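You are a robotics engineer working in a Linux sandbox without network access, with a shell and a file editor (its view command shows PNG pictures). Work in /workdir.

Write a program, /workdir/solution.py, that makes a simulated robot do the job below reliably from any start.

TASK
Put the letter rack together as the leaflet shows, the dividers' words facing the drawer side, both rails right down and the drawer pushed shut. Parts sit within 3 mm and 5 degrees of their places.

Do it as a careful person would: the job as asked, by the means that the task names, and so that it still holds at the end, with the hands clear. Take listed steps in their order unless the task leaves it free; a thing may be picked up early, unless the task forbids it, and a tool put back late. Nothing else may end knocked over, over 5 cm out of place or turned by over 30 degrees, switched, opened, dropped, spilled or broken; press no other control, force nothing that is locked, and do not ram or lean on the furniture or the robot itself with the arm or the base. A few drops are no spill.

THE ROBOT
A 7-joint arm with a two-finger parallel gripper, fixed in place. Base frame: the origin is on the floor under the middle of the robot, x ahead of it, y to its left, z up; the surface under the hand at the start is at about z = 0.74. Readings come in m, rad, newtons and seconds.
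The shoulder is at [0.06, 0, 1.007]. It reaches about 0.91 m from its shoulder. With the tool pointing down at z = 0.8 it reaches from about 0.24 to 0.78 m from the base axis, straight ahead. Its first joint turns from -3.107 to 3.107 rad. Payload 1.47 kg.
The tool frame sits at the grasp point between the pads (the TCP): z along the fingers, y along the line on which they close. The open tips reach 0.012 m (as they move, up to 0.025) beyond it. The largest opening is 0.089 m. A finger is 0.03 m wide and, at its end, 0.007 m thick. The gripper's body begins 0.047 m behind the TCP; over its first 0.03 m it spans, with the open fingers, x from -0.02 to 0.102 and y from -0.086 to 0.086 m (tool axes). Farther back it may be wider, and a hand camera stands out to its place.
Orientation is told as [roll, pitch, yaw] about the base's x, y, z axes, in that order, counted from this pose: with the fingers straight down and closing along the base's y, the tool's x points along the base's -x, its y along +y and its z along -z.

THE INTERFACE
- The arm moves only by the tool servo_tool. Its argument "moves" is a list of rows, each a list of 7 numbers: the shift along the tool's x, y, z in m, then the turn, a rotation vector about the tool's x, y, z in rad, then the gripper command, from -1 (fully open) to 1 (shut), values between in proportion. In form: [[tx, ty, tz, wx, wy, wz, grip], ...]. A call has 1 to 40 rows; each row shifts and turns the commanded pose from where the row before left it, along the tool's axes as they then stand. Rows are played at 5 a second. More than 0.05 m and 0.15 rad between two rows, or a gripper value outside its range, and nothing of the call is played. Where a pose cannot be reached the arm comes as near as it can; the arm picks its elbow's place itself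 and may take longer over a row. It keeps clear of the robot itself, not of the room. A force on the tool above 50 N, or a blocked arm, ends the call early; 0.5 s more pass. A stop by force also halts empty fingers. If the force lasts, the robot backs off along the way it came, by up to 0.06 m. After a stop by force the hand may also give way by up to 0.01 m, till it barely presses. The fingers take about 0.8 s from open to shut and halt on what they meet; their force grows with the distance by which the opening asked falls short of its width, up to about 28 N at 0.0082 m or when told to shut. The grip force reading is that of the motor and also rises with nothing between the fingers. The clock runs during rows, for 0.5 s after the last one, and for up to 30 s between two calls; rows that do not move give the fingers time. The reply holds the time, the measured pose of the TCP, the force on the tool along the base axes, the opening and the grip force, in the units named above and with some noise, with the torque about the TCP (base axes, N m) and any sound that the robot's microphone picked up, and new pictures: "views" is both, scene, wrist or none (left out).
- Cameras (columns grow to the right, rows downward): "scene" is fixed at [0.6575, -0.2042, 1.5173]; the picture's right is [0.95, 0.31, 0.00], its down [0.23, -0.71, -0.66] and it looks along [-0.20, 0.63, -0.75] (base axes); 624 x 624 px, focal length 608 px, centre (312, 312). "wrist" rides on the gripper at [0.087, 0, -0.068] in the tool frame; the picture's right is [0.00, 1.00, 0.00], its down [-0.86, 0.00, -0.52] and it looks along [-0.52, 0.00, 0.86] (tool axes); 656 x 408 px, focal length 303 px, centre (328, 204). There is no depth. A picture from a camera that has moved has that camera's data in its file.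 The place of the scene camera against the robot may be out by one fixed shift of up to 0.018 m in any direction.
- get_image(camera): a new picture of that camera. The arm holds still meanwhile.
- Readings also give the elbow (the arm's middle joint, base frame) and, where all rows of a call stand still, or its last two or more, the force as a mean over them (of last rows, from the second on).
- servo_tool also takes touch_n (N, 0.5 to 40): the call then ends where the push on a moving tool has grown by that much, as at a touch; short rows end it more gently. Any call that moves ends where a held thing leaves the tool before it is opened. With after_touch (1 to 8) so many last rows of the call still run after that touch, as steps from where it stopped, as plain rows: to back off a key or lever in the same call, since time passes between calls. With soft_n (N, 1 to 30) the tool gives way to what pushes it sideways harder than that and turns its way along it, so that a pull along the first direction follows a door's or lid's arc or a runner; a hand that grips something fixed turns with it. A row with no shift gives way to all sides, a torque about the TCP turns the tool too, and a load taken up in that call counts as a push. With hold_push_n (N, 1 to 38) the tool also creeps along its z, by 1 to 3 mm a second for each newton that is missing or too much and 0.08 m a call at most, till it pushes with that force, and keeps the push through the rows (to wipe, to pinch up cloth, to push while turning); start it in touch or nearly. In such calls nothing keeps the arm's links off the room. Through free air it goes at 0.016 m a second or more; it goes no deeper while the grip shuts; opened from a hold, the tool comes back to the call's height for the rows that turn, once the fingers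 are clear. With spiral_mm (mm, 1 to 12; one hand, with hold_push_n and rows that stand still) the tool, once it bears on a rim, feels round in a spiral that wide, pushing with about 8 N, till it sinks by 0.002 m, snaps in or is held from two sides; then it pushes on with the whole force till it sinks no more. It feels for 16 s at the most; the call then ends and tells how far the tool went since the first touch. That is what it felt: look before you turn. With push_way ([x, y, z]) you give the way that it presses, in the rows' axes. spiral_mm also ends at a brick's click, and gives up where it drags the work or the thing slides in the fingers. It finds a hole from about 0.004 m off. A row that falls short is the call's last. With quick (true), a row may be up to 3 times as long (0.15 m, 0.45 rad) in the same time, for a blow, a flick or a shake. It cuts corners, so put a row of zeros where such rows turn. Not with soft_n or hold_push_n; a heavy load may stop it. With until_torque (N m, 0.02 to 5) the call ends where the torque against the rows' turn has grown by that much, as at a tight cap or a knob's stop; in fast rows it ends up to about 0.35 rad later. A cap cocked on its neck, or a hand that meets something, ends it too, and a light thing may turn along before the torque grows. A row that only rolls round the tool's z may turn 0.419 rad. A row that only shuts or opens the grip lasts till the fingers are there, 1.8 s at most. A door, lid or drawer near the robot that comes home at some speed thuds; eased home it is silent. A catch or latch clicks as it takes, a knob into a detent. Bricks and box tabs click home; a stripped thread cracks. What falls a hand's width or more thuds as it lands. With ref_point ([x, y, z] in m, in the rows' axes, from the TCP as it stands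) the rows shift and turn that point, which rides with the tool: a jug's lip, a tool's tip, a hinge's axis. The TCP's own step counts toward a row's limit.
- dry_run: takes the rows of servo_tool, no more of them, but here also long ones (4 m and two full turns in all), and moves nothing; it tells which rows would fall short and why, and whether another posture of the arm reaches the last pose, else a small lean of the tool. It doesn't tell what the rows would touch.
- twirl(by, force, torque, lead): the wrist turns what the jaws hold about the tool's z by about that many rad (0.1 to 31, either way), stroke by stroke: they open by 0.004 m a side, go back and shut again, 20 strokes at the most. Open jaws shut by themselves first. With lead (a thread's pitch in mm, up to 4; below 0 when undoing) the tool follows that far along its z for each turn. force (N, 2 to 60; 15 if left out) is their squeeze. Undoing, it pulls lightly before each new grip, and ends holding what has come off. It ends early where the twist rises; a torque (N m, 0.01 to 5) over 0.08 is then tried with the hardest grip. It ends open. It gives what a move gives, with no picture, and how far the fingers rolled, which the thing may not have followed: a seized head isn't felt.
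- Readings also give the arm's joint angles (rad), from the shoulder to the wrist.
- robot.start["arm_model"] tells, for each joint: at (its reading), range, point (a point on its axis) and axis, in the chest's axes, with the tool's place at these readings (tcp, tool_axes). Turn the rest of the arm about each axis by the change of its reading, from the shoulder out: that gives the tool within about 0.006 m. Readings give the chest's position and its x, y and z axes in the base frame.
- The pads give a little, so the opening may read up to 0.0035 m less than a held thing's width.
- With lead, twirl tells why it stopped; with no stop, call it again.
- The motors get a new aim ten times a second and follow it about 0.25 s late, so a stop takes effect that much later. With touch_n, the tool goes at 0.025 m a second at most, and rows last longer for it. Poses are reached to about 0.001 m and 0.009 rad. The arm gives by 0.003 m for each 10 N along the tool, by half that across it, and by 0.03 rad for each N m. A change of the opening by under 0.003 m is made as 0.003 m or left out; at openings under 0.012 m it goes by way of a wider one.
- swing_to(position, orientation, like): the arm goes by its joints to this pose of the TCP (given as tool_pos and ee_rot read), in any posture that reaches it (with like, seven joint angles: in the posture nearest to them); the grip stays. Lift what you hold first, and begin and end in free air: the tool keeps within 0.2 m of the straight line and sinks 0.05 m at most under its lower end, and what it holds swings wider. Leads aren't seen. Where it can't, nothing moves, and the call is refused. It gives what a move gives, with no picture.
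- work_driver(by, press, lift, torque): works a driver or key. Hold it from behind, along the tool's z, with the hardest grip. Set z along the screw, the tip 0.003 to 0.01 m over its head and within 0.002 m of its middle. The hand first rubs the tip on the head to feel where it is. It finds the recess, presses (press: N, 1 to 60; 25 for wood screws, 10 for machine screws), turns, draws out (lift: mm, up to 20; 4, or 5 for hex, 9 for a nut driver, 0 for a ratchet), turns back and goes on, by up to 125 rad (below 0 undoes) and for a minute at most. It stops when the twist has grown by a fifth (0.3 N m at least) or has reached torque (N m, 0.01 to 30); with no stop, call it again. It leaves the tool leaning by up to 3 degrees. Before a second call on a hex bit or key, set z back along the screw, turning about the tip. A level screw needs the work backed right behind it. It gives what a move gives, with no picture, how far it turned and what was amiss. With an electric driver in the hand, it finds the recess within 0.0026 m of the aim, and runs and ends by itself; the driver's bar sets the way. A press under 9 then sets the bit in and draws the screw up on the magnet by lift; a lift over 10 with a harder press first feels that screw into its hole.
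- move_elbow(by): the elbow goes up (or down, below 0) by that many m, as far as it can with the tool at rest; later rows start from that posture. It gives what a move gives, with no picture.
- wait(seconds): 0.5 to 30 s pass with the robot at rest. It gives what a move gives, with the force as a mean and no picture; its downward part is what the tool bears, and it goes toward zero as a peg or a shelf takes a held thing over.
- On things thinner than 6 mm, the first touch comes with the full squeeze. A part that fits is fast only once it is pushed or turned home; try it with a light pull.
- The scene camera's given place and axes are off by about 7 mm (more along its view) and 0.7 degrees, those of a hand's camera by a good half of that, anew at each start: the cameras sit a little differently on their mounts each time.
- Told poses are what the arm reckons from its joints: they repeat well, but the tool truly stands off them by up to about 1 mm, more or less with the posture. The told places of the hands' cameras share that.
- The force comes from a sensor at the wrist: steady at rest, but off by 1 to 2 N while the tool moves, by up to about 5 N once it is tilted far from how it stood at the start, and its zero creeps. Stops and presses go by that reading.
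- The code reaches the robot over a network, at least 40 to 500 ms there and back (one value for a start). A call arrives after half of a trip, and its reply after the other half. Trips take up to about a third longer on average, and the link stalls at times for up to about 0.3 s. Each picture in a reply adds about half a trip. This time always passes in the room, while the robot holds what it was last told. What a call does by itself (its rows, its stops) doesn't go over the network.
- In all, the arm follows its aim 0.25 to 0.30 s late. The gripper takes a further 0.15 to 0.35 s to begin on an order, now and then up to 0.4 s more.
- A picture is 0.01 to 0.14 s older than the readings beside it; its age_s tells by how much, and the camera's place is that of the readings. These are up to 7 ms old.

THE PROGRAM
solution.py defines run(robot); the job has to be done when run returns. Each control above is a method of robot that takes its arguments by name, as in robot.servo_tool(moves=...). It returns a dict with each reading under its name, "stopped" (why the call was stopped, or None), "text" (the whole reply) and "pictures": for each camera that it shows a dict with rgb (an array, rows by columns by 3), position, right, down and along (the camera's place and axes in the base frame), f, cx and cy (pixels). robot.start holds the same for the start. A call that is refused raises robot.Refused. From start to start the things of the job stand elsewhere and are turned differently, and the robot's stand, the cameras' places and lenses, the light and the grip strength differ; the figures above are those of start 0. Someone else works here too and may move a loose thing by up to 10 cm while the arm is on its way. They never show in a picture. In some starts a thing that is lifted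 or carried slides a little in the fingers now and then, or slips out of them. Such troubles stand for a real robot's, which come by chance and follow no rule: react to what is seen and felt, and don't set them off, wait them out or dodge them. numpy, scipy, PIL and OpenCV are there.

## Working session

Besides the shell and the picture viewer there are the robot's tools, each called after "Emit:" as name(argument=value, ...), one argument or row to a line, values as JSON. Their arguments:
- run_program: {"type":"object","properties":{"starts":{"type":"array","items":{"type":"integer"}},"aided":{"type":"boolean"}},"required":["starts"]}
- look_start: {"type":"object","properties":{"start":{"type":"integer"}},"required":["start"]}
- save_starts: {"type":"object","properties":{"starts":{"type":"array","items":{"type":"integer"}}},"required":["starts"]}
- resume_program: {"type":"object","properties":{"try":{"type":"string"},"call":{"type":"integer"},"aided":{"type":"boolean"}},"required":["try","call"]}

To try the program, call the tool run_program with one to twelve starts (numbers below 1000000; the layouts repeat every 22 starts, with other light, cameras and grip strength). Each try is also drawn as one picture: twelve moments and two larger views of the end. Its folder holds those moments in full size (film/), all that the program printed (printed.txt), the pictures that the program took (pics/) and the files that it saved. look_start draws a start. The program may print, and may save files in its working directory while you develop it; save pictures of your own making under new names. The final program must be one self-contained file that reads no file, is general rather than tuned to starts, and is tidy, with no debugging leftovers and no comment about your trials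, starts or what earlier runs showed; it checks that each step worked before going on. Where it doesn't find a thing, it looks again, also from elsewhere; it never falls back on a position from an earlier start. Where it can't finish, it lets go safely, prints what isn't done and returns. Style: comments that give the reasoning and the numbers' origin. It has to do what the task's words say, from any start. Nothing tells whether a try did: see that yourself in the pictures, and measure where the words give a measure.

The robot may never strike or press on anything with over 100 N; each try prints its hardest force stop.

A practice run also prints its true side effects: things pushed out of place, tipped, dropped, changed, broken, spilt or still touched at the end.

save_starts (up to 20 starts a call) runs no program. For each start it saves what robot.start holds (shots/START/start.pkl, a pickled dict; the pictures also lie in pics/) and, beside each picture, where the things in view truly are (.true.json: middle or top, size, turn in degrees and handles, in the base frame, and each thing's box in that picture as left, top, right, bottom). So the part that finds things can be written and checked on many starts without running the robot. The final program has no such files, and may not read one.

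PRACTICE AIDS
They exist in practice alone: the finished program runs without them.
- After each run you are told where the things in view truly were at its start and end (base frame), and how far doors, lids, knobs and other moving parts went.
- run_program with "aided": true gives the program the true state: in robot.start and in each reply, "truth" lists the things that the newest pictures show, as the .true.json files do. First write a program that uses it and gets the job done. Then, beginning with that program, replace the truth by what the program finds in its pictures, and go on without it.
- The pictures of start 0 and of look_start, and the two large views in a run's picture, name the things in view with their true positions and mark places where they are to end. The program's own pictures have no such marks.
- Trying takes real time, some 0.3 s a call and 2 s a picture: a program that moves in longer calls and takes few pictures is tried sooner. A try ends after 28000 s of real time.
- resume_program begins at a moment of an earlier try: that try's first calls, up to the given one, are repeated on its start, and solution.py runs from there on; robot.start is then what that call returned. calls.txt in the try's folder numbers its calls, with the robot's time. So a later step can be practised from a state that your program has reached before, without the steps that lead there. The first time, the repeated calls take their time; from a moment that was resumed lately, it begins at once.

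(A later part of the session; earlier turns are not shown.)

```bash
cd /workdir && cat src/c_vision.py
```

```text
# ----------------------------------------------------------------------------
# Seeing: a coarse search over the table, then a fit of the shapes' edges.
# ----------------------------------------------------------------------------

# Colours as limits on log(R/G), log(B/G) and log(G), all relative to the table's wood,
# which takes out the light and the camera's cast. A row (a, b, g, c) asks that
# a log(R/G) + b log(B/G) + g log(G) > c; each limit lies midway to the nearest other colour.
COLOURS = {"blue": [(0, 1, 0, 0.45), (-1, 0, 0, 0.2), (0, 0, -1, -0.35)],
           "green": [(-1, 0, 0, 0.22), (-1, -1, 0, 0.2)],
           "yellow": [(0, -1, 0, 0.27), (-1, 0, 0, -0.25)],
           "red": [(1, 0, 0, 0.32)],
           "brown": [(2, 2, 0, 0.09), (1, 0, 0, -0.15), (-1, 0, 0, -0.35), (0, 0, -0.5, -0.05)],
           "white": [(0, 1, 0, 0.13), (-1, 0, 0, 0.05), (0, 0, 1, 0.1)],
           "pale": [(-2, 0, 0, 0.07), (1, 0, 0, -0.35), (0, -1, 0, -0.22)],
           "wood": [(1, 0, 0, -0.15), (-1, 0, 0, -0.17), (0, 1, 0, -0.25), (-1, -1, 0, -0.12), (0, 0, 1, -1.0)]}

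GAMMA = 2.2                                   # light against a picture's grey values
CELL = 3 * MM                                 # the search's grid

# How far a pose may be from what is expected: along x, y, z, then about x, y, z.
ROUGH = np.array([10 * MM] * 3 + [1 * DEG, 1 * DEG, 5 * DEG])                  # before calibrating
STANDING = np.array([10 * MM, 10 * MM, 0.5 * MM, 0.15 * DEG, 0.15 * DEG, 5 * DEG])
UPRIGHT = np.array([10 * MM, 10 * MM, 1 * MM, 1.5 * DEG, 0.3 * DEG, 5 * DEG])      # a plate with play
SEATED = np.array([3 * MM, 3 * MM, 3 * MM, 2 * DEG, 2 * DEG, 2 * DEG])
HELD = np.array([1 * MM, 0.5 * MM, 0.2 * MM, 0.5 * DEG, 0.15 * DEG, 0.5 * DEG])  # the pads close along y
FIXED = np.full(6, 1e-7)
MOUNT = np.array([4 * MM] * 3 + [0.5 * DEG] * 3 + [0.006])    # the camera on the hand; focal length
TRUST = 10.0                                  # per px squared: an edge is found to 0.2 or 0.3 px
JITTER = np.array([0.3 * MM] * 3 + [0.06 * DEG] * 3)          # a told pose against the true one


class View:
    """A picture of the wrist camera, with the hand's pose and opening at that time."""

    def __init__(self, picture, tool, opening):
        self.raw = picture["rgb"].astype(np.float32)
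        self.focal = picture["f"]
        self.centre = np.array([picture["cx"], picture["cy"]]) - 0.5     # as an array index
        self.tool = tool
        self.hand = hand_shape(round(opening / MM)).solids[3:]
        self.jitter = np.zeros(6)
        self.light = self.rgb = None

    def balance(self, wood):
        """Scale the colours so that the table's wood is 1. A lens blurs light, not grey
        values, so edges are sought in the light; else bright things would seem larger."""
        self.light = cv2.GaussianBlur(((self.raw + 1) / np.float32(wood)) ** GAMMA, (0, 0), 0.6)
        self.rgb = self.light ** (1 / GAMMA)
        return self

    def tints(self):
        logs = np.log(cv2.GaussianBlur(self.rgb, (0, 0), 0.7))
        return np.dstack([logs[..., 0] - logs[..., 1], logs[..., 2] - logs[..., 1], logs[..., 1]])

    def colour(self, name):
        """From 0 to 1: how surely each pixel has this colour."""
        limits = np.float32(COLOURS[name])
        return np.clip((self.tints() @ limits[:, :3].T - limits[:, 3]).min(-1) / 0.1 + 0.5, 0, 1)

    def contains(self, pixels, border=4):
        return ((pixels > border) & (pixels < np.array(self.raw.shape[1::-1]) - 1 - border)).all(-1)


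def sample(image, pixels, how=cv2.INTER_LINEAR):
    """The image's values at an array of pixel places, which has two or three axes."""
    grid = np.float32(pixels if pixels.ndim == 3 else pixels[:, None])
    values = cv2.remap(image, grid[..., 0], grid[..., 1], how, borderMode=cv2.BORDER_REPLICATE)
    return values if pixels.ndim == 3 else values[:, 0]


def nearest_edges(image, pixels, normals, window):
    """Along each normal: the distance (px) to the likeliest colour step, and its contrast."""
    reach = np.arange(-window - 1.5, window + 1.6, 0.5)
    line = pixels[:, None] + reach[:, None] * normals[:, None]
    beside = (normals[:, ::-1] * [-1, 1])[:, None]
    profile = sum(sample(image, line + k * beside, cv2.INTER_CUBIC) for k in (-1, 0, 1)) / 3
    slope, reach = size(profile[:, 2:] - profile[:, :-2]), reach[1:-1]
    peaks = (slope[:, 1:-1] >= slope[:, 2:]) & (slope[:, 1:-1] > slope[:, :-2])
    brightness = np.maximum(profile[:, 2:-2].mean(-1), 0.03)
    contrast = peaks * slope[:, 1:-1] / (GAMMA * brightness ** (1 - 1 / GAMMA))     # in grey values
    merit = np.sqrt(contrast) * np.exp(-0.5 * (reach[1:-1] / window) ** 2)
    rows, best = np.arange(len(pixels)), merit.argmax(1) + 1
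    left, top, right = (slope[rows, best + k] for k in (-1, 0, 1))
    offset = reach[best] + 0.25 * (left - right) / np.minimum(left - 2 * top + right, -1e-6)
    return offset, contrast[rows, best - 1]


class Eyes:
    def __init__(self, picture, tool):
        # The camera's place is always reckoned from the tool's: its own told place wanders
        # against that by a millimetre or two, which would move what the hand holds.
        axes = np.column_stack([picture["right"], picture["down"], picture["along"]])
        self.lens = inverse(tool) @ pose(Rotation.from_matrix(axes).as_matrix(), picture["position"])
        self.mount = np.zeros(7)              # the error of that, see MOUNT
        self.things = []                      # all that may hide something

    def camera(self, view):
        return view.tool @ self.lens @ step(self.mount[:6] + view.jitter)

    def project(self, view, points):
        """Pixel places of points in the base frame, and the points in the camera's frame."""
        local = carry(inverse(self.camera(view)), points)
        focal = view.focal * (1 + self.mount[6])
        return focal * local[..., :2] / np.maximum(local[..., 2:], 1 * MM) + view.centre, local

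    def in_sight(self, view, points, things):
        """Which points are in the picture and behind neither the fingers nor the things."""
        seen = view.contains(self.project(view, points)[0])
        eye = self.camera(view)[:3, 3]
        # A thing shrinks a little so as not to hide its own edges; the fingers grow,
        # so that their edges are not taken for a part's.
        bodies = [(view.tool, view.hand, 1.5 * MM)]
        bodies += [(t.place(view.tool), t.shape.solids, -0.15 * MM) for t in things if t.at is not None]
        for place, solids, grow in bodies:
            back = inverse(place)
            local, local_eye = carry(back, points), carry(back, eye)
            for solid in solids:
                seen[seen] = ~solid.hides(local[seen], local_eye, grow)
        return seen

    def plan_view(self, views, cue, grid):
        """A cue's strength over a level grid of points, as the views' mean."""
        total, count = 0, 0
        for view in views:
            pixels = self.project(view, grid)[0]
            coarse = grid[::4, ::4]
            seen = self.in_sight(view, coarse.reshape(-1, 3), []).reshape(coarse.shape[:2])
            seen = np.kron(seen, np.ones((4, 4), np.float32))[:grid.shape[0], :grid.shape[1]]
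            if cue == "edge":
                flat = sample(view.rgb, pixels)
                gx, gy = (cv2.Sobel(flat, -1, *order) / 8 for order in ((0, 1), (1, 0)))
                across = ((gx + 1j * gy) ** 2).sum(-1)
                # Clear edges count alike, whatever their contrast; wood grain stays under 0.04.
                strength = -across / (np.abs(across) + 0.06 ** 2)
            else:
                # Where another divider is in the way, the picture says nothing either way.
                own = view.colour(cue)
                other = sum(view.colour(name) for name in DIVIDER_TOPS if name != cue)
                strength = sample(np.clip(2 * own + other * (cue in DIVIDER_TOPS), 0, 2) - 1, pixels)
            total, count = total + strength * seen, count + seen
        mean = ndimage.gaussian_filter(total / np.maximum(count, 1), 1.2)
        return mean[::2, ::2].astype(np.complex64)

    def search(self, shape, views, middle, reach, count):
        """The likeliest poses of an upright shape with its foot at middle's height."""
        extent = max(size(points[:, :2]).max() for _, points, _ in shape.cues)
        cells = fft.next_fast_len(int(2 * (reach + extent) / CELL))
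        line = (np.arange(2 * cells) - cells) * CELL / 2
        level = np.stack(np.meshgrid(line, line, [0.0], indexing="ij"), -1)[:, :, 0] + middle
        spectra = [fft.fft2(self.plan_view(views, cue, level + [0, 0, points[0, 2]]))
                   for cue, points, _ in shape.cues]
        yaws = np.arange(0, shape.span + 1e-6, CELL / extent)
        best, best_yaw = np.full((cells, cells), -np.inf), np.zeros((cells, cells))
        for yaw in yaws:
            product = 0
            for spectrum, (cue, points, weights) in zip(spectra, shape.cues):
                index = np.round(carry(turn(z=yaw), points)[:, :2] / CELL).astype(int)
                pattern = np.zeros((cells, cells), np.complex64)
                np.add.at(pattern, tuple(index.T), weights * (np.exp(2j * yaw) if cue == "edge" else 1))
                product = product + spectrum * fft.fft2(pattern).conj()
            score = fft.ifft2(product).real
            best_yaw[score > best] = yaw
            best = np.maximum(best, score)
        level = level[::2, ::2]
        peaks = (best == ndimage.maximum_filter(best, 7)) & (size(level - middle) < reach)
        order = np.argsort(-best[peaks])[:count]
        best /= sum(np.abs(weights).sum() for _, _, weights in shape.cues)
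        return [(shift(*level[peaks][k]) @ turn(z=best_yaw[peaks][k]), best[peaks][k]) for k in order]

    def match(self, view, thing, others, window):
        """The thing's edge points that the view shows: their numbers, their normals in the
        picture, and the distances and contrasts of the colour steps found there."""
        shape, place = thing.shape, thing.place(view.tool)
        points = carry(place, shape.points)
        seen = self.in_sight(view, points, others)
        if shape.span == 0:
            # A round thing's upright lines show only where the line of sight grazes it.
            sight = (carry(inverse(place), self.camera(view)[:3, 3]) - shape.points)[:, :2]
            facing = (sight * shape.points[:, :2]).sum(1) / size(sight) / size(shape.points[:, :2])
            seen &= (shape.ways[:, 2] == 0) | (np.abs(facing) < np.sin(5 * DEG))
        index = np.flatnonzero(seen)
        if len(index) == 0:
            return index, np.zeros((0, 2)), np.zeros(0), np.zeros(0)
        pixels = self.project(view, points[index])[0]
        ways = self.project(view, carry(place, shape.points + shape.ways * 0.1 * MM)[index])[0] - pixels
        ways /= size(ways)[:, None] + 1e-12
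        normals = ways[:, ::-1] * [-1, 1]
        # Edges less than 3 px apart blur into one another and would pull each other.
        a, b = cKDTree(pixels).query_pairs(4.0, output_type="ndarray").T
        apart = np.abs(((pixels[a] - pixels[b]) * normals[a]).sum(1))
        clash = (apart > 0.7) & (apart < 3) & (np.abs((ways[a] * ways[b]).sum(1)) > 0.8)
        keep = np.ones(len(index), bool)
        keep[a[clash]] = keep[b[clash]] = False
        if not keep.any():
            return index[keep], normals[keep], np.zeros(0), np.zeros(0)
        return (index[keep], normals[keep]) + nearest_edges(view.light, pixels[keep], normals[keep], window)

    def scan(self, view, thing, places):
        """For each of many poses near a thing's own, how well its edges would lie on the picture's."""
        index, normals, _, _ = self.match(view, thing, self.things, 1.5)
        points = thing.shape.points[index]
        logs = np.log(cv2.GaussianBlur(view.rgb, (0, 0), 0.8) + 0.2)
        gx, gy = (cv2.Sobel(logs, -1, *order) / 8 for order in ((1, 0), (0, 1)))
        scores = []
        for some in np.array_split(places, len(places) // 1000 + 1):
            pixels = self.project(view, points @ some[:, :3, :3].transpose(0, 2, 1) + some[:, None, :3, 3])[0]
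            slope = size(sample(gx, pixels) * normals[:, :1] + sample(gy, pixels) * normals[:, 1:])
            scores.append(slope / (slope + 0.04) @ thing.shape.say(index))
        return np.concatenate(scores)

    def fit(self, loose, views, windows=(5, 3, 2, 1.5), calibrate=False):
        """Move things so that their edges lie on the pictures'. loose maps each thing to
        its leeway. With calibrate the camera's mount is found as well. Gives, for each
        thing, the share of its visible edge points that then lie on a clear edge."""
        things = list(loose)
        others = things + [t for t in self.things if t not in loose]
        bodies = [(k, thing, body, seat) for k, thing in enumerate(things)
                  for body, seat in [(thing, np.eye(4)), *thing.riders.items()]]
        starts = [t.at for t in things]
        mount_at = 6 * len(things)
        # With one view the told pose's error cannot be told from the things' poses.
        leeway = np.concatenate([*loose.values(), MOUNT if calibrate else np.full(7, 1e-7),
                                 *[JITTER if len(views) > 1 else FIXED] * len(views)])
        expected = np.r_[np.zeros(mount_at), self.mount * (not calibrate), np.zeros(6 * len(views))]
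        state = np.r_[np.zeros(mount_at), self.mount, np.zeros(6 * len(views))]

        def adopt():
            for k, thing in enumerate(things):
                thing.at = starts[k] @ step(state[6 * k:])
            self.mount = state[mount_at:mount_at + 7].copy()
            for k, view in enumerate(views):
                view.jitter = state[mount_at + 7 + 6 * k:][:6].copy()

        adopt()
        for window in windows:
            slopes, misses, weights = [np.zeros((0, len(state)))], [np.zeros(0)], [np.zeros(0)]
            for v, view in enumerate(views):
                for k, thing, body, seat in bodies:
                    index, normals, miss, contrast = self.match(view, body, others, window)
                    own, place = carry(seat, body.shape.points[index]), thing.place(view.tool)
                    pixels, local = self.project(view, carry(place, own))
                    # How many pixels the point moves along its normal for each m in camera axes.
                    outward = ((pixels - view.centre) * normals).sum(1)
                    rate = np.column_stack([view.focal * normals, -outward]) / local[:, 2:]
                    own_rate = rate @ self.camera(view)[:3, :3].T @ place[:3, :3]
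                    by_camera = -np.hstack([rate, np.cross(local, rate)])
                    slope = np.zeros((len(index), len(state)))
                    slope[:, 6 * k:6 * k + 6] = np.hstack([own_rate, np.cross(own, own_rate)])
                    slope[:, mount_at:mount_at + 7] = np.column_stack([by_camera, outward])
                    slope[:, mount_at + 7 + 6 * v:][:, :6] = by_camera * (not thing.held)
                    slopes.append(slope * leeway)
                    misses.append(miss)
                    weights.append(np.clip((contrast - 0.03) / 0.12, 0, 1) * body.shape.say(index))
            slopes, misses, weights = map(np.concatenate, (slopes, misses, weights))
            change = np.zeros(len(state))
            for scale in (window / 2, window / 3, window / 4, window / 5, window / 5):
                # Cauchy weights, narrowing, so that shadows and grain lose their say.
                trust = TRUST * weights / (1 + ((misses - slopes @ change) / scale) ** 2) ** 2
                change = np.linalg.solve((slopes.T * trust) @ slopes + np.eye(len(state)),
                                         slopes.T @ (trust * misses) + (expected - state) / leeway)
            state = state + change * leeway
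            adopt()
        shares = [self.agreement(thing, views, others) for thing in things]
        for view in views:
            view.jitter = np.zeros(6)
        return shares

    def agreement(self, thing, views, others):
        """The share of a thing's visible edge points that lie on a clear edge."""
        found = [self.match(view, body, others, 1.5) for view in views for body in (thing, *thing.riders)]
        good = sum(((np.abs(miss) < 0.7) & (contrast > 0.05)).sum() for _, _, miss, contrast in found)
        return good / (sum(len(index) for index, *_ in found) + 10)
```

```bash
cd /workdir && cat src/d_arm.py src/e_bench.py
```

```text
# ----------------------------------------------------------------------------
# Moving: straight lines for short moves, arcs round the shoulder for long ones.
# ----------------------------------------------------------------------------

DOWN = pose(np.diag([-1.0, 1, -1]))           # the tool's axes where ee_rot reads zero
OUTWARD = pose(np.diag([1.0, -1, -1]))        # fingers down, the camera on the +x side
FULL_OPENING = 0.089
SPIN_LIMIT = 2.6                              # joint 7 ends at 3.05 rad; the elbow's sway takes the rest


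class Trouble(Exception):
    """A step did not work out; the text says how."""


class Arm:
    def __init__(self, robot):
        self.robot = robot
        start = robot.start
        self.shoulder = np.array(start["chest position"]) + start["arm_model"]["point"][1]
        self.read(start)
        self.aim = self.tool                  # the commanded pose, from which rows count
        self.grip = -1.0
        self.free_force = self.force

    def read(self, reply):
        self.reply = reply
        self.tool = pose(Rotation.from_euler("xyz", reply["ee_rot"]).as_matrix(), reply["tool_pos"]) @ DOWN
        self.opening = reply["opening"]
        self.force = np.array(reply.get("mean force", reply["wrist_force"]))
        self.stopped = reply.get("stopped")

    def slack(self, T):
        """How much farther the arm could stretch at this pose. From the arm's model: the
        wrist lies 0.247 m behind the TCP and 0.076 m off its axis, 0.649 m out at most."""
        wrist = T[:3, 3] - 0.247 * T[:3, 2] - self.shoulder
        lengthwise = wrist @ T[:3, 2]
        return 0.649 - np.hypot(lengthwise, size(wrist - lengthwise * T[:3, 2]) - 0.076)

    def bearing(self, point):
        """The direction and the level distance of a point from the shoulder."""
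        x, y = (point - self.shoulder)[:2]
        return np.arctan2(y, x), np.hypot(x, y)

    def radial(self, direction, distance, z):
        """An upright frame at that place, its x pointing away from the shoulder."""
        return shift(*self.shoulder[:2]) @ turn(z=direction) @ shift(distance, 0, z)

    def to_polar(self, T):
        """Direction, distance, height, two angles of lean, and the spin about the fingers.
        The spin is 0 with the camera outward, which is the middle of joint 7's range."""
        direction, distance = self.bearing(T[:3, 3])
        local = turn(z=-direction) @ T @ OUTWARD
        axis = np.cross([0, 0, 1], local[:3, 2])
        lean = axis / (size(axis) + 1e-12) * np.arctan2(size(axis), local[2, 2])
        return np.array([direction, distance, T[2, 3], *lean[:2], heading(turn(*-lean) @ local)])

    def from_polar(self, polar):
        return self.radial(*polar[:3]) @ turn(*polar[3:5]) @ turn(z=polar[5]) @ OUTWARD

    def reaches(self, T):
        return self.slack(T) > 6 * MM and abs(self.to_polar(T)[5]) < SPIN_LIMIT

    def move(self, *goals, pace=25 * MM, rest=0, **options):
        """Go straight through the goals, by pace in each row. Tells whether it got there."""
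        path = [self.aim]
        for goal in goals:
            here = path[-1]
            change = between(here, goal)
            # A turn counts as the way of a point 0.2 m off.
            count = int(np.ceil(max(size(change[:3]), 0.2 * size(change[3:]), 1e-9) / pace))
            path += [blend(here, goal, (k + 1) / count) for k in range(count)]
        path += [path[-1]] * rest
        for first in range(0, len(path) - 1, 40):
            piece = path[first:first + 41]
            rows = [[*between(a, b).tolist(), self.grip] for a, b in zip(piece, piece[1:])]
            self.read(self.robot.servo_tool(moves=rows, **options))
            self.aim = piece[-1]
            if self.stopped:
                self.aim = self.where_stopped(piece)
                return False
        return True

    def where_stopped(self, path):
        """The commanded pose after a stop: on the path after a touch, else as measured."""
        if "row's line" not in self.stopped:
            return self.tool
        fine = [blend(a, b, share) for a, b in zip(path, path[1:]) for share in np.linspace(0, 1, 21)]
        return min(fine, key=lambda T: size(T[:3, 3] - self.tool[:3, 3]))

    def rest(self, **options):
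        """Stand still in free air, for a steady force reading or a picture. The count of
        the commanded pose drifts by a millimetre or two, so it is drawn to the measured one."""
        self.move(rest=2, **options)
        self.aim = blend(self.aim, self.tool, 0.5)
        self.free_force = self.force

    def push(self, way):
        """The force (N) with which the tool bears along a direction."""
        return (self.free_force - self.force) @ way

    def nudge(self, way, **options):
        return self.move(shift(*way) @ self.aim, **options)

    def feel(self, *goals, force=6.0, pace=5 * MM):
        """Go through the goals, but stop at a touch. Tells whether the way was free."""
        return self.move(*goals, pace=pace, touch_n=force)

    def trim(self, goal, point, ways):
        """Go to a pose so that a point of the load is true along the given ways. The motors'
        aims come in steps of 1 mm and half a degree, so it may take a few small tries."""
        in_hand = carry(inverse(goal), point)
        if not self.feel(goal):
            return False
        for _ in range(4):
            miss = (point - carry(self.tool, in_hand)) @ ways.T
            if np.abs(miss).max() < 0.3 * MM:
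                break
            if not self.nudge(0.8 * miss @ ways):
                return False
        return True

    def open_to(self, opening):
        self.grip = float(1 - 2 * opening / FULL_OPENING)
        self.move(rest=1)


# ----------------------------------------------------------------------------
# The bench: what stands where, how to find it, and how to get round it.
# ----------------------------------------------------------------------------

TABLE = 0.74                                  # the table's height, as the task gives it
RACK_TOP = 0.175                              # the tallest divider ends 164 mm above it


class Bench:
    def __init__(self, robot):
        self.arm = Arm(robot)
        self.eyes = Eyes(robot.start["pictures"]["wrist"], self.arm.tool)
        self.wood = None
        self.table = TABLE
        # The scene camera is aimed at the work, which tells where to look first.
        scene = robot.start["pictures"]["scene"]
        way = np.array(scene["along"])
        self.ahead = self.arm.bearing(scene["position"] + way * (TABLE - scene["position"][2]) / way[2])[0]
        self.middle = self.arm.radial(self.ahead, 0.55, TABLE)[:3, 3]

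        rail, tray = rail_shape(), tray_shape()
        self.base = Thing("base", base_shape())
        self.dividers = [Thing(f"{colour} divider", divider_shape(colour, top), 6)
                         for colour, top in DIVIDER_TOPS.items()]
        self.rails = [Thing("first rail", rail, 6), Thing("second rail", rail, 6)]
        self.drawer = Thing("drawer", drawer_shape(), 50)
        self.cup = Thing("pen cup", cup_shape(), 2 * CUP_R)
        self.trays = [Thing("divider tray", tray), Thing("fittings tray", tray)]
        self.parts = [*self.dividers, *self.rails, self.drawer, self.cup]         # in the leaflet's order
        self.things = self.eyes.things = [self.base, *self.parts, *self.trays]
        self.seats = self.base.riders
        self.overview = []                    # the first pictures, which show where the table is bare
        self.bumped = False                   # whether the hand met something that it did not expect

    @property
    def load(self):
        return next((part for part in self.parts if part.held), None)

    def lose(self, thing):
        """Note that a thing has to be looked for, round the place where it was."""
        if thing.at is not None:
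            thing.last = thing.place(self.arm.tool)[:3, 3]
        thing.at, thing.held = None, False

    # -- getting about --------------------------------------------------------

    def room(self, tool, opening, spare=(), limit=20 * MM):
        """The least gap between the hand with its load and all else but the spared things."""
        moving = [(tool, hand_shape(round(opening / MM)))]
        moving += [(tool @ t.at, t.shape) for t in self.things if t.held and t not in spare]
        fixed = [t for t in self.things if t.at is not None and not t.held and t not in spare]
        for place, shape in moving:
            limit = min(limit, carry(place, shape.skin)[:, 2].min() - self.table)
            for thing in fixed:
                relative = inverse(thing.at) @ place
                limit = thing.shape.gap(carry(relative, shape.skin), limit)
                limit = shape.gap(carry(inverse(relative), thing.shape.skin), limit)
        return limit

    def lowest(self, tool):
        """The height over the table of the lowest point of the hand and its load."""
        shapes = [(tool, hand_shape(0))] + [(tool @ t.at, t.shape) for t in self.things if t.held]
        return min(carry(place, shape.skin)[:, 2].min() for place, shape in shapes) - self.table

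    def routes(self, start, end, levels):
        """Ways between two polar poses: at each level direct, or round a corner."""
        for level in levels:
            up, down = self.raised(start, max(level, start[2])), self.raised(end, max(level, end[2]))
            for turning, drawing in ((0.5, 0.5), (0.7, 0), (1, 0), (0.3, 1), (0, 1)):
                corner = up + (down - up) * [turning, drawing, 1, 0.5, 0.5, drawing]
                stops = [start, up, self.raised(corner, max(up[2], down[2])), down, end]
                path = []
                for a, b in zip(stops, stops[1:]):
                    # Rows of 25 mm or 0.12 rad at most, the arc round the shoulder included.
                    count = int(np.ceil(size((b - a) * [0.7, 1, 1, 0.25, 0.25, 0.22]) / 0.025))
                    path += [self.arm.from_polar(a + (b - a) * (k + 1) / count) for k in range(count)]
                yield path

    def travel(self, goal):
        """Go to a pose through free air. Things may have been moved unseen, so the empty
        hand goes far only above everything, and a load goes slowly, feeling its way."""
        arm = self.arm
        change = between(arm.aim, goal)
        level = min(arm.aim[2, 3], goal[2, 3])
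        far = size(change[:3]) > 0.13 or size(change[3:]) > 0.5
        if far and not self.load or self.bumped or any(thing.at is None for thing in self.things):
            level = max(T[2, 3] + RACK_TOP - self.lowest(T) for T in (arm.aim, goal))
        needed = min(12 * MM, *(self.room(T, arm.opening) - 1 * MM for T in (arm.aim, goal)))
        for path in self.routes(arm.to_polar(arm.aim), arm.to_polar(goal), level + np.arange(0, 0.25, 0.03)):
            if all(arm.slack(T) > 2 * MM and self.room(T, arm.opening) >= needed for T in path):
                if not (arm.feel(*path, pace=35 * MM) if self.load else arm.move(*path, pace=35 * MM)):
                    self.bumped = "left the tool" not in arm.stopped
                    raise Trouble(f"the hand was stopped on its way ({arm.stopped})")
                return
        raise Trouble("there is no free way for the hand")

    def within_reach(self, T):
        polar = self.arm.to_polar(T)
        return self.arm.from_polar(self.raised(polar, polar[2]))

    def raised(self, polar, z):
        """The same polar pose at another height, drawn in until it is within reach."""
        polar = np.r_[polar[:2], z, polar[3:]]
        while self.arm.slack(self.arm.from_polar(polar)) < 6 * MM and polar[1] > 0.3:
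            polar[1] -= 5 * MM
        return polar

    # -- looking --------------------------------------------------------------

    def look(self):
        self.arm.rest(views="wrist")
        view = View(self.arm.reply["pictures"]["wrist"], self.arm.tool, self.arm.opening)
        return view if self.wood is None else view.balance(self.wood)

    def viewpoint(self, point, distance, spin, lean):
        """The tool's pose that has the point a little above the picture's middle, clear of
        the fingers. These lean outward by lean, or by as much more as the reach demands."""
        direction, out = self.arm.bearing(point)
        in_hand = carry(self.eyes.lens, [0, -0.1 * distance, distance])
        for extra in np.arange(0, 0.9, 0.05):
            goal = self.arm.from_polar([direction, out, point[2], 0, -lean - extra, spin]) @ shift(*-in_hand)
            if self.arm.slack(goal) > 20 * MM:
                break
        # A long load may hang down among the things.
        return self.within_reach(shift(z=max(0, RACK_TOP - self.lowest(goal))) @ goal)

    def look_at(self, point, distance, spin=0.0, lean=0.0):
        self.travel(self.viewpoint(point, distance, spin, lean))
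        return self.look()

    def look_from(self, point, distance, side):
        """A picture of a point, with the camera as far to one side of it as it can get."""
        goals = [self.viewpoint(point, distance, spin, lean)
                 for spin in np.arange(-2.4, 2.5, 0.3) for lean in (0, 0.2)]
        goals = [T for T in goals if self.arm.bearing(T[:3, 3])[1] > 0.27]
        self.travel(max(goals, key=lambda T: (T @ self.eyes.lens)[:3, 3] @ side))
        return self.look()

    def look_round(self, point, distance, spins):
        """Pictures of a point from several sides, beginning with the nearest."""
        spin = self.arm.to_polar(self.arm.aim)[5]
        return [self.look_at(point, distance, each) for each in sorted(spins, reverse=bool(spin > 0))]

    def survey(self, distance=0.68):
        """Three pictures of the table, side by side, from high enough to clear all on it."""
        start = self.arm.bearing(self.arm.tool[:3, 3])[0]
        views = []
        for offset in sorted((-0.5, 0.0, 0.5), reverse=bool(start > self.ahead)):
            point = self.arm.radial(self.ahead + offset, distance, self.table)[:3, 3]
            views.append(self.look_at(point, 0.44, lean=0.6))
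        if self.wood is None:
            # The middle rows of these pictures show mostly bare table.
            self.wood = np.median(np.concatenate([v.raw[200:300, 220:440].reshape(-1, 3) for v in views]), 0)
        return [view.balance(self.wood) for view in views]

    def footings(self, thing):
        """The heights (mm) at which a thing may stand, its usual one first."""
        if thing not in self.parts:
            return [0]
        return [TRAY_FLOOR + (thing in self.dividers), 0, TRAY_BLOCK, BASE_TOP - TAB, BASE_TOP]

    def leeway(self, thing):
        return UPRIGHT if thing in self.dividers + self.rails else STANDING

    def spot(self, thing, views, middle, reach, footings=None, tries=3, leeway=None):
        """Search the views for a thing that stands round middle. Tells whether it was found."""
        before, thing.at = thing.at, None
        twins = [t for t in self.things if t.shape is thing.shape and t.at is not None and not t.held]
        found = []
        for footing in footings or self.footings(thing):
            level = np.r_[middle[:2], self.table + footing * MM]
            for place, score in self.eyes.search(thing.shape, views, level, reach, tries + len(twins)):
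                if score > 0.2 and all(size(place[:2, 3] - twin.at[:2, 3]) > 15 * MM for twin in twins):
                    thing.at = place
                    share = self.eyes.fit({thing: self.leeway(thing) if leeway is None else leeway}, views)[0]
                    found.append((score * share, share, thing.at))
        merit, share, thing.at = max(found, key=lambda entry: entry[0], default=(0, 0, None))
        print(f"  spot {thing.name}: {np.round(sorted(m for m, *_ in found)[:-5:-1], 2)} {share:.2f}") #D
        if merit < (0.3 if thing is self.base else 0.22) or share < 0.5:
            thing.at = before
            return False
        return True

    def calibrate(self, views):
        """Find how the camera sits on the hand from views of the base from all round."""
        leeway = STANDING + [0, 0, 2 * MM, 0, 0, 0]
        self.base.at = shift(*self.base.at[:2, 3], TABLE) @ turn(z=heading(self.base.at))
        share = self.eyes.fit({self.base: leeway}, views, (10, 8, 6, 4, 3, 2, 1.5, 1.5), calibrate=True)[0]
        print(f"  calibrate {share:.2f} {np.round(self.eyes.mount / MM, 1)} table {self.base.at[2, 3]:.4f}") #D
        if share < 0.7:
            self.eyes.mount = np.zeros(7)
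            raise Trouble("the pictures of the base do not agree")
        self.table = self.base.at[2, 3]

    def find_all(self):
        """Find the base, calibrate the camera on it, then find the trays and what they hold."""
        views = self.survey()
        if not any(self.spot(self.base, [view], self.middle, 0.35, tries=2, leeway=ROUGH)
                   for view in (views[1], views[0], views[2])):
            views = self.survey(0.55)
            if not any(self.spot(self.base, [view], self.middle, 0.45, leeway=ROUGH) for view in views):
                raise Trouble("the base is not to be seen")
        rounds = self.look_round(carry(self.base.at, [0, 0, BASE_TOP * MM]), 0.34, (-1.9, 0, 1.9))
        self.calibrate(views + rounds)
        self.overview = views + rounds
        # Seen from the robot, the dividers are left of the base, the other parts right.
        direction = self.arm.bearing(self.base.at[:3, 3])[0]
        left, right = (self.arm.radial(direction + side, 0.66, self.table)[:3, 3] for side in (0.5, -0.5))
        tray = self.trays[1]
        # In the second round it is known what hides what.
        for thing in [tray, *self.parts] * 2:
            if thing.at is None:
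                inside = thing not in self.dividers and tray.at is not None
                thing.last = left if thing in self.dividers else tray.at[:3, 3] if inside else right
                self.spot(thing, views, thing.last, 0.16 if inside else 0.25, self.footings(thing)[:1])

    def face_robot(self, part):
        """Of a flat part's two like poses, take the one whose -y side is toward the robot."""
        if part.at[:2, 1] @ (part.at[:2, 3] - self.arm.shoulder[:2]) < 0:
            part.at = part.at @ turn(z=np.pi)

    def place_tray(self):
        """The dividers' tray hardly shows against the table, but it lies under their row,
        with its middle 12 mm behind theirs."""
        first = self.dividers[0]
        self.face_robot(first)
        middle = np.mean([divider.at[:2, 3] for divider in self.dividers], 0)
        self.trays[0].at = shift(*middle, self.table) @ turn(z=heading(first.at)) @ shift(y=12 * MM)

    def review(self):
        """After a bump: look whether all things still are where they were."""
        views = self.survey()
        self.bumped = False
        for thing in self.things:
            if thing.at is not None and not thing.held and thing not in (*self.seats, self.trays[0]):
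                if self.eyes.fit({thing: self.leeway(thing)}, views)[0] < 0.55:
                    self.lose(thing)

    def find(self, thing):
        """Look for a thing round the place where it was, and then over the whole table."""
        if not self.load:
            self.arm.open_to(FULL_OPENING)
        views = self.look_round(np.r_[thing.last[:2], self.table + 30 * MM], 0.36, (-1.2, 1.2))
        if not (self.spot(thing, views, thing.last, 0.16)
                or self.spot(thing, views + self.survey(), self.middle, 0.5, tries=6)):
            raise Trouble(f"the {thing.name} is not to be seen")
        print(f"  found {thing.name}", (thing.at[:3, 3] - thing.last) / MM, (thing.at[2, 3] - self.table) / MM) #D

    def on_table(self, points, views):
        """Which points on the table's level show as bare table, or lie under the base."""
        bare = self.base.shape.bounds.gap(carry(inverse(self.base.at), points + [0, 0, 20 * MM])) < 15 * MM
        for view in views:
            wood = sample(view.colour("wood"), self.eyes.project(view, points)[0]) > 0.5
            bare |= wood & self.eyes.in_sight(view, points, [self.base])
        return bare
```

```bash
cd /workdir && cat src/f_job.py src/g_parts.py
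```

```text
# ----------------------------------------------------------------------------
# Step 1: the base must stand within easy reach, with room for the drawer.
# ----------------------------------------------------------------------------

UPRIGHT_REACH = 0.705                         # how far out a divider can be lifted upright
RECESS = np.array([RECESS_X, RECESS_Y, 0]) * MM
MOUTH_X = sum(MOUTH_XS) / 2
BASE_OUTLINE = along(oblong((-BASE_X, BASE_X), (-BASE_Y, BASE_Y), 0), 10)[0]
# The floor space of the whole drawer in front of its opening, with a finger on each side.
DRAWER_WAY = along(oblong((MOUTH_X - 48, MOUTH_X + 48), (-BASE_Y - 108, -BASE_Y), 0), 10)[0]


def tray_gap(points, tray_at):
    """The least level distance of the points from a tray (below 0: they overlap it)."""
    beyond = np.abs(carry(inverse(tray_at), points)[:, :2]) - np.array([TRAY_X, TRAY_Y]) * MM
    return (size(beyond.clip(0)) + beyond.max(1).clip(max=0)).min()


def trail(base_at, way):
    """The base's pose after its recess was drawn along a short way. It swings like a
    trailer; 0.1 m is the mean arm of the friction under it."""
    lever = base_at[:3, :3] @ RECESS
    angle = np.cross(lever, way)[2] / (0.1 ** 2 + lever @ lever)
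    return shift(*way) @ base_at @ shift(*RECESS) @ turn(z=angle) @ shift(*-RECESS)


class Setup(Bench):
    def __init__(self, robot):
        super().__init__(robot)
        self.pulls = 0
        self.tray_shift = np.zeros(3)         # how far the hand has slid the dividers' tray

    def in_tray(self):
        """The dividers that stand in their tray."""
        return [d for d in self.dividers if d not in self.seats and not d.held
                and tray_gap(d.at[None, :3, 3], self.trays[0].at) < 0]

    def tray_pull(self):
        """The shift of the dividers' tray that brings all of them within upright reach."""
        waiting = [self.arm.bearing(d.at[:3, 3]) for d in self.in_tray()]
        direction, distance = max(waiting, key=lambda bearing: bearing[1], default=(0, 0))
        return carry(turn(z=direction), [min(0, UPRIGHT_REACH - distance), 0, 0])

    def want_of_room(self, base_at, trays, margin):
        """By how much (m) a place for the base falls short of what the other steps need."""
        distance = self.arm.bearing(base_at[:3, 3])[1]
        way = carry(base_at, DRAWER_WAY)
        out = size((way - self.arm.shoulder)[:, :2])
        floor = np.vstack([carry(base_at, BASE_OUTLINE), way])
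        # Beyond 0.58 m the leaning hand is near the end of its reach; the leaflet begins
        # at about 0.75 m; inside 0.22 m the arm is folded too tightly.
        wants = [distance - 0.58, out.max() - 0.72, 0.22 - out.min()]
        wants += [10 * MM - tray_gap(floor, tray) for tray in trays]
        # The wrist cannot turn far enough to put the drawer in from the far side.
        away = wrap(heading(base_at) + np.pi / 2 - self.arm.bearing(way.mean(0))[0])
        wants.append(0.1 * (abs(away) - SPIN_LIMIT + 0.2))
        return sum(max(0, want + margin) for want in wants)

    def best_pull(self, trays):
        """The straight pull at the recess that leaves the base best placed."""
        arm, pulls = self.arm, []
        inward = arm.bearing(self.base.at[:3, 3])[0] + np.pi
        farthest = size((carry(self.base.at, BASE_OUTLINE) - arm.shoulder)[:, :2]).max()
        for direction in inward + np.arange(-180, 180, 6) * DEG:
            way = carry(turn(z=direction), [10 * MM, 0, 0])
            at, scrape = self.base.at, 0
            for count in range(1, 26):
                at = trail(at, way)
                outline = carry(at, BASE_OUTLINE)
                # It must brush neither the trays nor the leaflet, which is close behind it.
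                scrape = max(scrape, size((outline - arm.shoulder)[:, :2]).max() - max(farthest, 0.72),
                             *(8 * MM - tray_gap(outline, tray.at) for tray in self.trays))
                cost = self.want_of_room(at, trays, 25 * MM) + 3 * scrape + 0.03 * count * size(way)
                pulls.append((cost, count * way, outline))
        for cost, way, outline in sorted(pulls, key=lambda pull: pull[0])[:150]:
            if self.on_table(outline, self.overview).mean() > 0.9:
                print(f"  pull {np.round(way / MM)} cost {cost / MM:.0f}") #D
                return way
        raise Trouble("the table has no room for the base")

    def tray_places(self):
        """Where the trays are, and where the dividers' one is going to be."""
        return [tray.at for tray in self.trays] + [shift(*self.tray_pull()) @ self.trays[0].at]

    def cramped(self):
        # A place that was good enough to begin with is not given up for a small want.
        return self.want_of_room(self.base.at, self.tray_places(), -8 * MM * bool(self.seats)) > 0

    def bring_base(self):
        self.pulls += 1
        if self.pulls > 10:
            raise Trouble("the base could not be brought to a free place")
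        self.pull_base(self.best_pull(self.tray_places()))

    def pull_base(self, way):
        """Draw the base along by its recess, with the shut fingers as a pin in it."""
        arm, base = self.arm, self.base
        floor = carry(base.at, RECESS + [0, 0, (BASE_TOP - RECESS_DEPTH + 0.5) * MM])
        direction, distance = arm.bearing(floor)
        # The tips, 30 by 13 mm, have 14 mm of play across and 8 mm along their width.
        play = 12 * MM * way / size(way)
        arm.open_to(0)
        for lean in np.arange(0, 0.7, 0.05):
            for spin in sorted((np.pi / 2, -np.pi / 2), key=lambda a: abs(a - arm.to_polar(arm.aim)[5])):
                pin = arm.from_polar([direction, distance, floor[2], 0, -lean, spin]) @ shift(z=-tip_length(0))
                above, pulled = shift(z=25 * MM) @ pin, shift(*way + play) @ pin
                path = [above] + [blend(pin, pulled, share) for share in np.linspace(0, 1, 12)]
                if all(arm.reaches(T) and self.room(T, 0, spare=[base]) > 8 * MM for T in path):
                    self.travel(above)
                    arm.rest()
                    arm.feel(pin, force=4, pace=2 * MM)
                    if arm.tool[2, 3] < pin[2, 3] + 3 * MM:
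                        self.drag(pulled)
                        gone = (arm.tool - pin)[:3, 3] @ way / (way @ way) - size(play) / size(way)
                        for _ in range(10):
                            base.at = trail(base.at, gone * way / 10)
                    arm.move(shift(*-play / 3 + 5 * MM * UP) @ arm.aim, shift(z=35 * MM) @ arm.aim)
                    guess = base.at #D
                    view = self.look_at(carry(base.at, [0, 0, BASE_TOP * MM]), 0.3, spin)
                    if not self.spot(base, [view], base.at[:3, 3], 0.15, tries=2):
                        self.lose(base)
                        raise Trouble("the base did not come along")
                    print("  against the guess", between(guess, base.at) / [MM, MM, MM, DEG, DEG, DEG]) #D
                    return
        raise Trouble("the base is out of reach")

    def drag(self, goal):
        """Pull on to the goal. The recess is shallow, so the tips are kept pressed on its
        floor. The base slides at about 10 N; a brief jolt is no reason to end, a standstill is."""
        arm = self.arm
        while True:
            start = arm.tool
            there = arm.move(shift(*(goal - arm.aim)[:2, 3]) @ arm.aim, pace=4 * MM, hold_push_n=6, touch_n=25)
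            print("    pulled", arm.stopped and arm.stopped[:50], arm.force, (arm.tool - start)[:3, 3] / MM) #D
            arm.aim = arm.tool
            if there or size((arm.tool - start)[:2, 3]) < 2 * MM:
                return


# ----------------------------------------------------------------------------
# What all parts have in common: taking one, lining it up, and easing it in.
# ----------------------------------------------------------------------------

UNITS = np.array([MM, MM, MM, DEG, DEG, DEG])

# The ways in which a part can slide between the pads: along the tool's x and z (mm), and
# about its y (degrees).
SLIDES = np.stack(np.meshgrid(np.arange(-7, 7.1, 0.5), np.arange(-5, 21), np.arange(-9, 9.1, 0.75)), -1).reshape(-1, 3)
SLID = np.array([shift(x * MM, 0, z * MM) @ turn(y=pitch * DEG) for x, z, pitch in SLIDES])


def grasp(x, y, tips, width, spin, lean=0.0):
    """The tool's pose in a part's frame, with the fingertips round (x, y, tips), all in mm.
    spin turns the camera from +x; lean tilts the wrist away from the camera's side."""
    return (shift(x * MM, y * MM, tips * MM) @ turn(z=spin) @ turn(y=-lean) @ OUTWARD
            @ shift(z=-tip_length(width * MM)))


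class Handling(Setup):
    def __init__(self, robot):
        super().__init__(robot)
        self.hold = None                      # the grasp by which the load was taken
        self.askew = False                    # whether the load may have moved from that

    def roomiest(self, options, poses, spare, enough=5 * MM):
        """The first option that leaves the hand enough room, else the one with the most.
        poses gives, for an option, the tool's poses with their openings."""
        best, most = None, -1 * MM
        for option in options:
            if all(self.arm.reaches(T) for T, _ in poses(option)):
                room = min(self.room(T, opening, spare, enough) for T, opening in poses(option))
                if room > most:
                    best, most = option, room
                if room == enough:
                    break
        print(f"  room {most / MM:.1f}", *([] if best is None else [self.arm.to_polar(T)[3:] for T, _ in poses(best)[1:]])) #D
        if best is None:
            raise Trouble("the hand has no room")
        return best

    def choose(self, part, grasps, places, opening, release):
        """A grasp that suits both where the part is and one of its places on the base."""
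        def poses(option):
            hold, place = option
            pick = part.at @ hold
            return (pick, opening), (shift(z=20 * MM) @ pick, opening), (self.base.at @ place @ hold, release)
        return self.roomiest([(hold, place) for hold in grasps for place in places], poses, [part])[0]

    def inspect(self, part, hold, aside):
        """Measure a part from two sides just before it is taken. Gives the first view."""
        before = part.at #D
        views = []
        for offset, back in ((shift(*aside), 0.11), (shift(), 0.07)):
            self.travel(self.within_reach(part.at @ offset @ hold @ shift(z=-back)))
            views.append(self.look())
            facing = part.at
            share = self.eyes.fit({part: self.leeway(part)}, views)[0]
            if share < 0.6:
                print(f"  inspect {part.name} {share:.2f} poor") #D
                part.at = facing
                if not self.spot(part, views, part.at[:3, 3], 25 * MM, [(part.at[2, 3] - self.table) / MM], 2):
                    self.lose(part)
                    raise Trouble(f"the {part.name} is not where it was")
                part.at = part.like(facing)
        print(f"  inspect {part.name} {share:.2f}", between(before, part.at) / UNITS) #D
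        return views[0]

    def take(self, part, hold, approach=35 * MM):
        arm = self.arm
        goal = part.at @ hold
        if not arm.feel(goal @ shift(z=-approach), goal):
            self.lose(part)
            raise Trouble(f"the fingers met something over the {part.name}")
        arm.open_to(0)
        print(f"  took {part.name}: opening {arm.opening / MM:.1f}", arm.force) #D
        if not self.grips(part):
            self.lose(part)
            raise Trouble(f"the fingers missed the {part.name}")
        # The pads centre and square the part; the other ways it stays as it stood.
        astray = between(goal, arm.tool) * [1, 0, 1, 0, 1, 0]
        part.at, part.held = inverse(hold @ step(astray)), True
        self.hold, self.askew = hold, False

    def grips(self, part):
        """Whether the opening suits the part; the pads give by up to 3.5 mm."""
        return -4 < self.arm.opening / MM - part.width < 2

    def lift(self, part, height=18 * MM):
        if not self.arm.nudge(height * UP, pace=4 * MM):
            raise Trouble(f"the {part.name} did not come up ({self.arm.stopped})")

    def let_go(self, part, opening):
        self.arm.open_to(opening)
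        part.at, part.held = part.place(self.arm.tool), False

    def has_slid(self, part, view):
        """Whether the held part has moved between the pads; if so, note its likeliest pose.
        The camera sees that plane edge-on, so only a clearly better match counts."""
        scores = self.eyes.scan(view, part, view.tool @ SLID @ part.at)
        near = (np.abs(SLIDES) <= [1, 1.5, 1]).all(1)
        best = np.argmax(scores - 0.02 * size(SLIDES / [1, 2, 1]))
        print(f"  scan {scores[near].max():.2f} +{scores[best] - scores[near].max():.2f}", SLIDES[best]) #D
        if scores[best] < scores[near].max() + 0.9:
            return False
        part.at = SLID[best] @ part.at
        return True

    def set_down(self, part):
        """Stand the held part on the nearest free bit of table; the fingers stay round it."""
        arm = self.arm
        here = part.place(arm.tool)
        offsets = np.stack(np.meshgrid(*[np.arange(-0.3, 0.31, 0.02)] * 2), -1).reshape(-1, 2)
        for offset in offsets[np.argsort(size(offsets))]:
            spot = shift(*here[:2, 3] + offset, self.table) @ turn(z=heading(here))
            goal, foot = spot @ inverse(part.at), carry(spot, part.shape.bounds.corners * [1.2, 1.2, 0])
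            if (arm.reaches(shift(z=30 * MM) @ goal) and arm.bearing(goal[:3, 3])[1] > 0.3
                    and self.room(shift(z=12 * MM) @ goal, arm.opening + 10 * MM) > 11 * MM
                    and self.on_table(foot, self.overview).all()):
                break
        else:
            raise Trouble(f"there is no room to set the {part.name} down")
        self.travel(shift(z=20 * MM) @ goal)
        arm.rest()
        touched = not arm.feel(shift(z=-8 * MM) @ goal, force=3, pace=2 * MM)
        print("  set down", between(spot, part.place(arm.tool)) / UNITS, arm.force - arm.free_force) #D
        if not (touched and self.grips(part) and arm.tool[2, 3] < goal[2, 3] + 14 * MM):
            raise Trouble(f"the {part.name} did not meet the table")
        self.let_go(part, (part.width + 8) * MM)
        part.at = shift(*part.at[:2, 3], self.table) @ turn(z=heading(part.at))

    def regrip(self, part):
        """Take a part afresh: on the table it stands level, at a height that is known."""
        self.set_down(part)
        self.take(part, self.hold, 0)
        self.lift(part)

    def hand_for(self, part, place):
        """The tool's pose that puts the held part at a pose in the base's frame."""
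        return self.base.at @ place @ inverse(part.at)

    def off(self, part, place):
        """How far (mm, degrees) a part is from a pose in the base's frame."""
        return between(self.base.at @ place, part.place(self.arm.tool)) / UNITS

    def sight(self, part):
        """Measure the held part and the base in one picture, so that the errors of the
        camera and of the arm cancel between them."""
        view = self.look()
        if not self.grips(part):
            raise Trouble(f"the {part.name} has left the fingers")
        before = part.at, self.base.at
        leeway = HELD[[1, 0, 2, 4, 3, 5]] if part is self.drawer else HELD
        shares = self.eyes.fit({part: leeway, self.base: STANDING}, [view])
        print("  sight", np.round(shares, 2), "part", between(before[0], part.at) / UNITS, "base", between(before[1], self.base.at) / UNITS) #D
        if shares[1] < 0.45:
            self.base.at = before[1]
            self.lose(self.base)
            raise Trouble("the base is not where it was")
        if self.has_slid(part, view) or shares[0] < 0.4:
            raise Trouble(f"the {part.name} has slid in the fingers")

    def line_up(self, part, place, point, axes):
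        """Bring the held part to a pose on the base, with a point of it (mm) exactly
        right along the base's axes that are named."""
        arm = self.arm
        self.travel(shift(z=35 * MM) @ self.hand_for(part, place))
        self.sight(part)
        if not arm.feel(shift(z=30 * MM) @ self.hand_for(part, place),
                        shift(z=4 * MM) @ self.hand_for(part, place)):
            raise Trouble(f"the {part.name} was stopped on its way down ({arm.stopped})")
        self.sight(part)
        if not arm.trim(self.hand_for(part, place), carry(self.base.at @ place, np.array(point) * MM),
                        self.base.at[:3, axes].T):
            raise Trouble(f"the {part.name} was stopped near its place ({arm.stopped})")

    def ease_in(self, part, way, distance, slides):
        """Advance the held part along way. Where it bears on a rim, keep a light push
        and slide it aside (mm, in the base's axes) until the push goes."""
        arm = self.arm
        goal = shift(*distance * way) @ arm.aim
        if arm.feel(goal, force=3, pace=1 * MM) and arm.push(way) < 1.5:
            return
        left = max(0.0, (goal[:3, 3] - arm.aim[:3, 3]) @ way)
        slides, slide, push = iter(slides), np.zeros(3), 0
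        while self.grips(part):
            if push < 2:
                left = max(0.0, left - 1 * MM)
            else:
                slide = next(slides, None)
                if slide is None:
                    break
            aside = self.base.at[:3, :3] @ slide * MM
            if not arm.move(shift(*aside - left * way) @ goal, pace=0.5 * MM, rest=2):
                break
            push = arm.push(way)
            print(f"    left {left / MM:.1f} push {push:.1f} slide {slide}", arm.force - arm.free_force) #D
            if left == 0 and push < 1.5:
                return
        raise Trouble(f"the {part.name} does not find its way in")

    def check(self, part, seat, views):
        """Look whether a part that was let go is in its place: within the task's 3 mm and
        5 degrees, with some of that kept back for the error of looking."""
        self.seats.pop(part, None)
        part.at = self.base.at @ seat
        share = self.eyes.fit({part: SEATED / 4, self.base: STANDING}, views)[0]
        miss = self.off(part, seat)
        print(f"  CHECK {part.name} {share:.2f}", miss) #D
        if share < 0.4 or size(miss[:3]) > 2.5 or size(miss[3:5]) > 3:
            self.lose(part)
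            raise Trouble(f"the {part.name} is not in its place")
        self.seats[part] = seat
```

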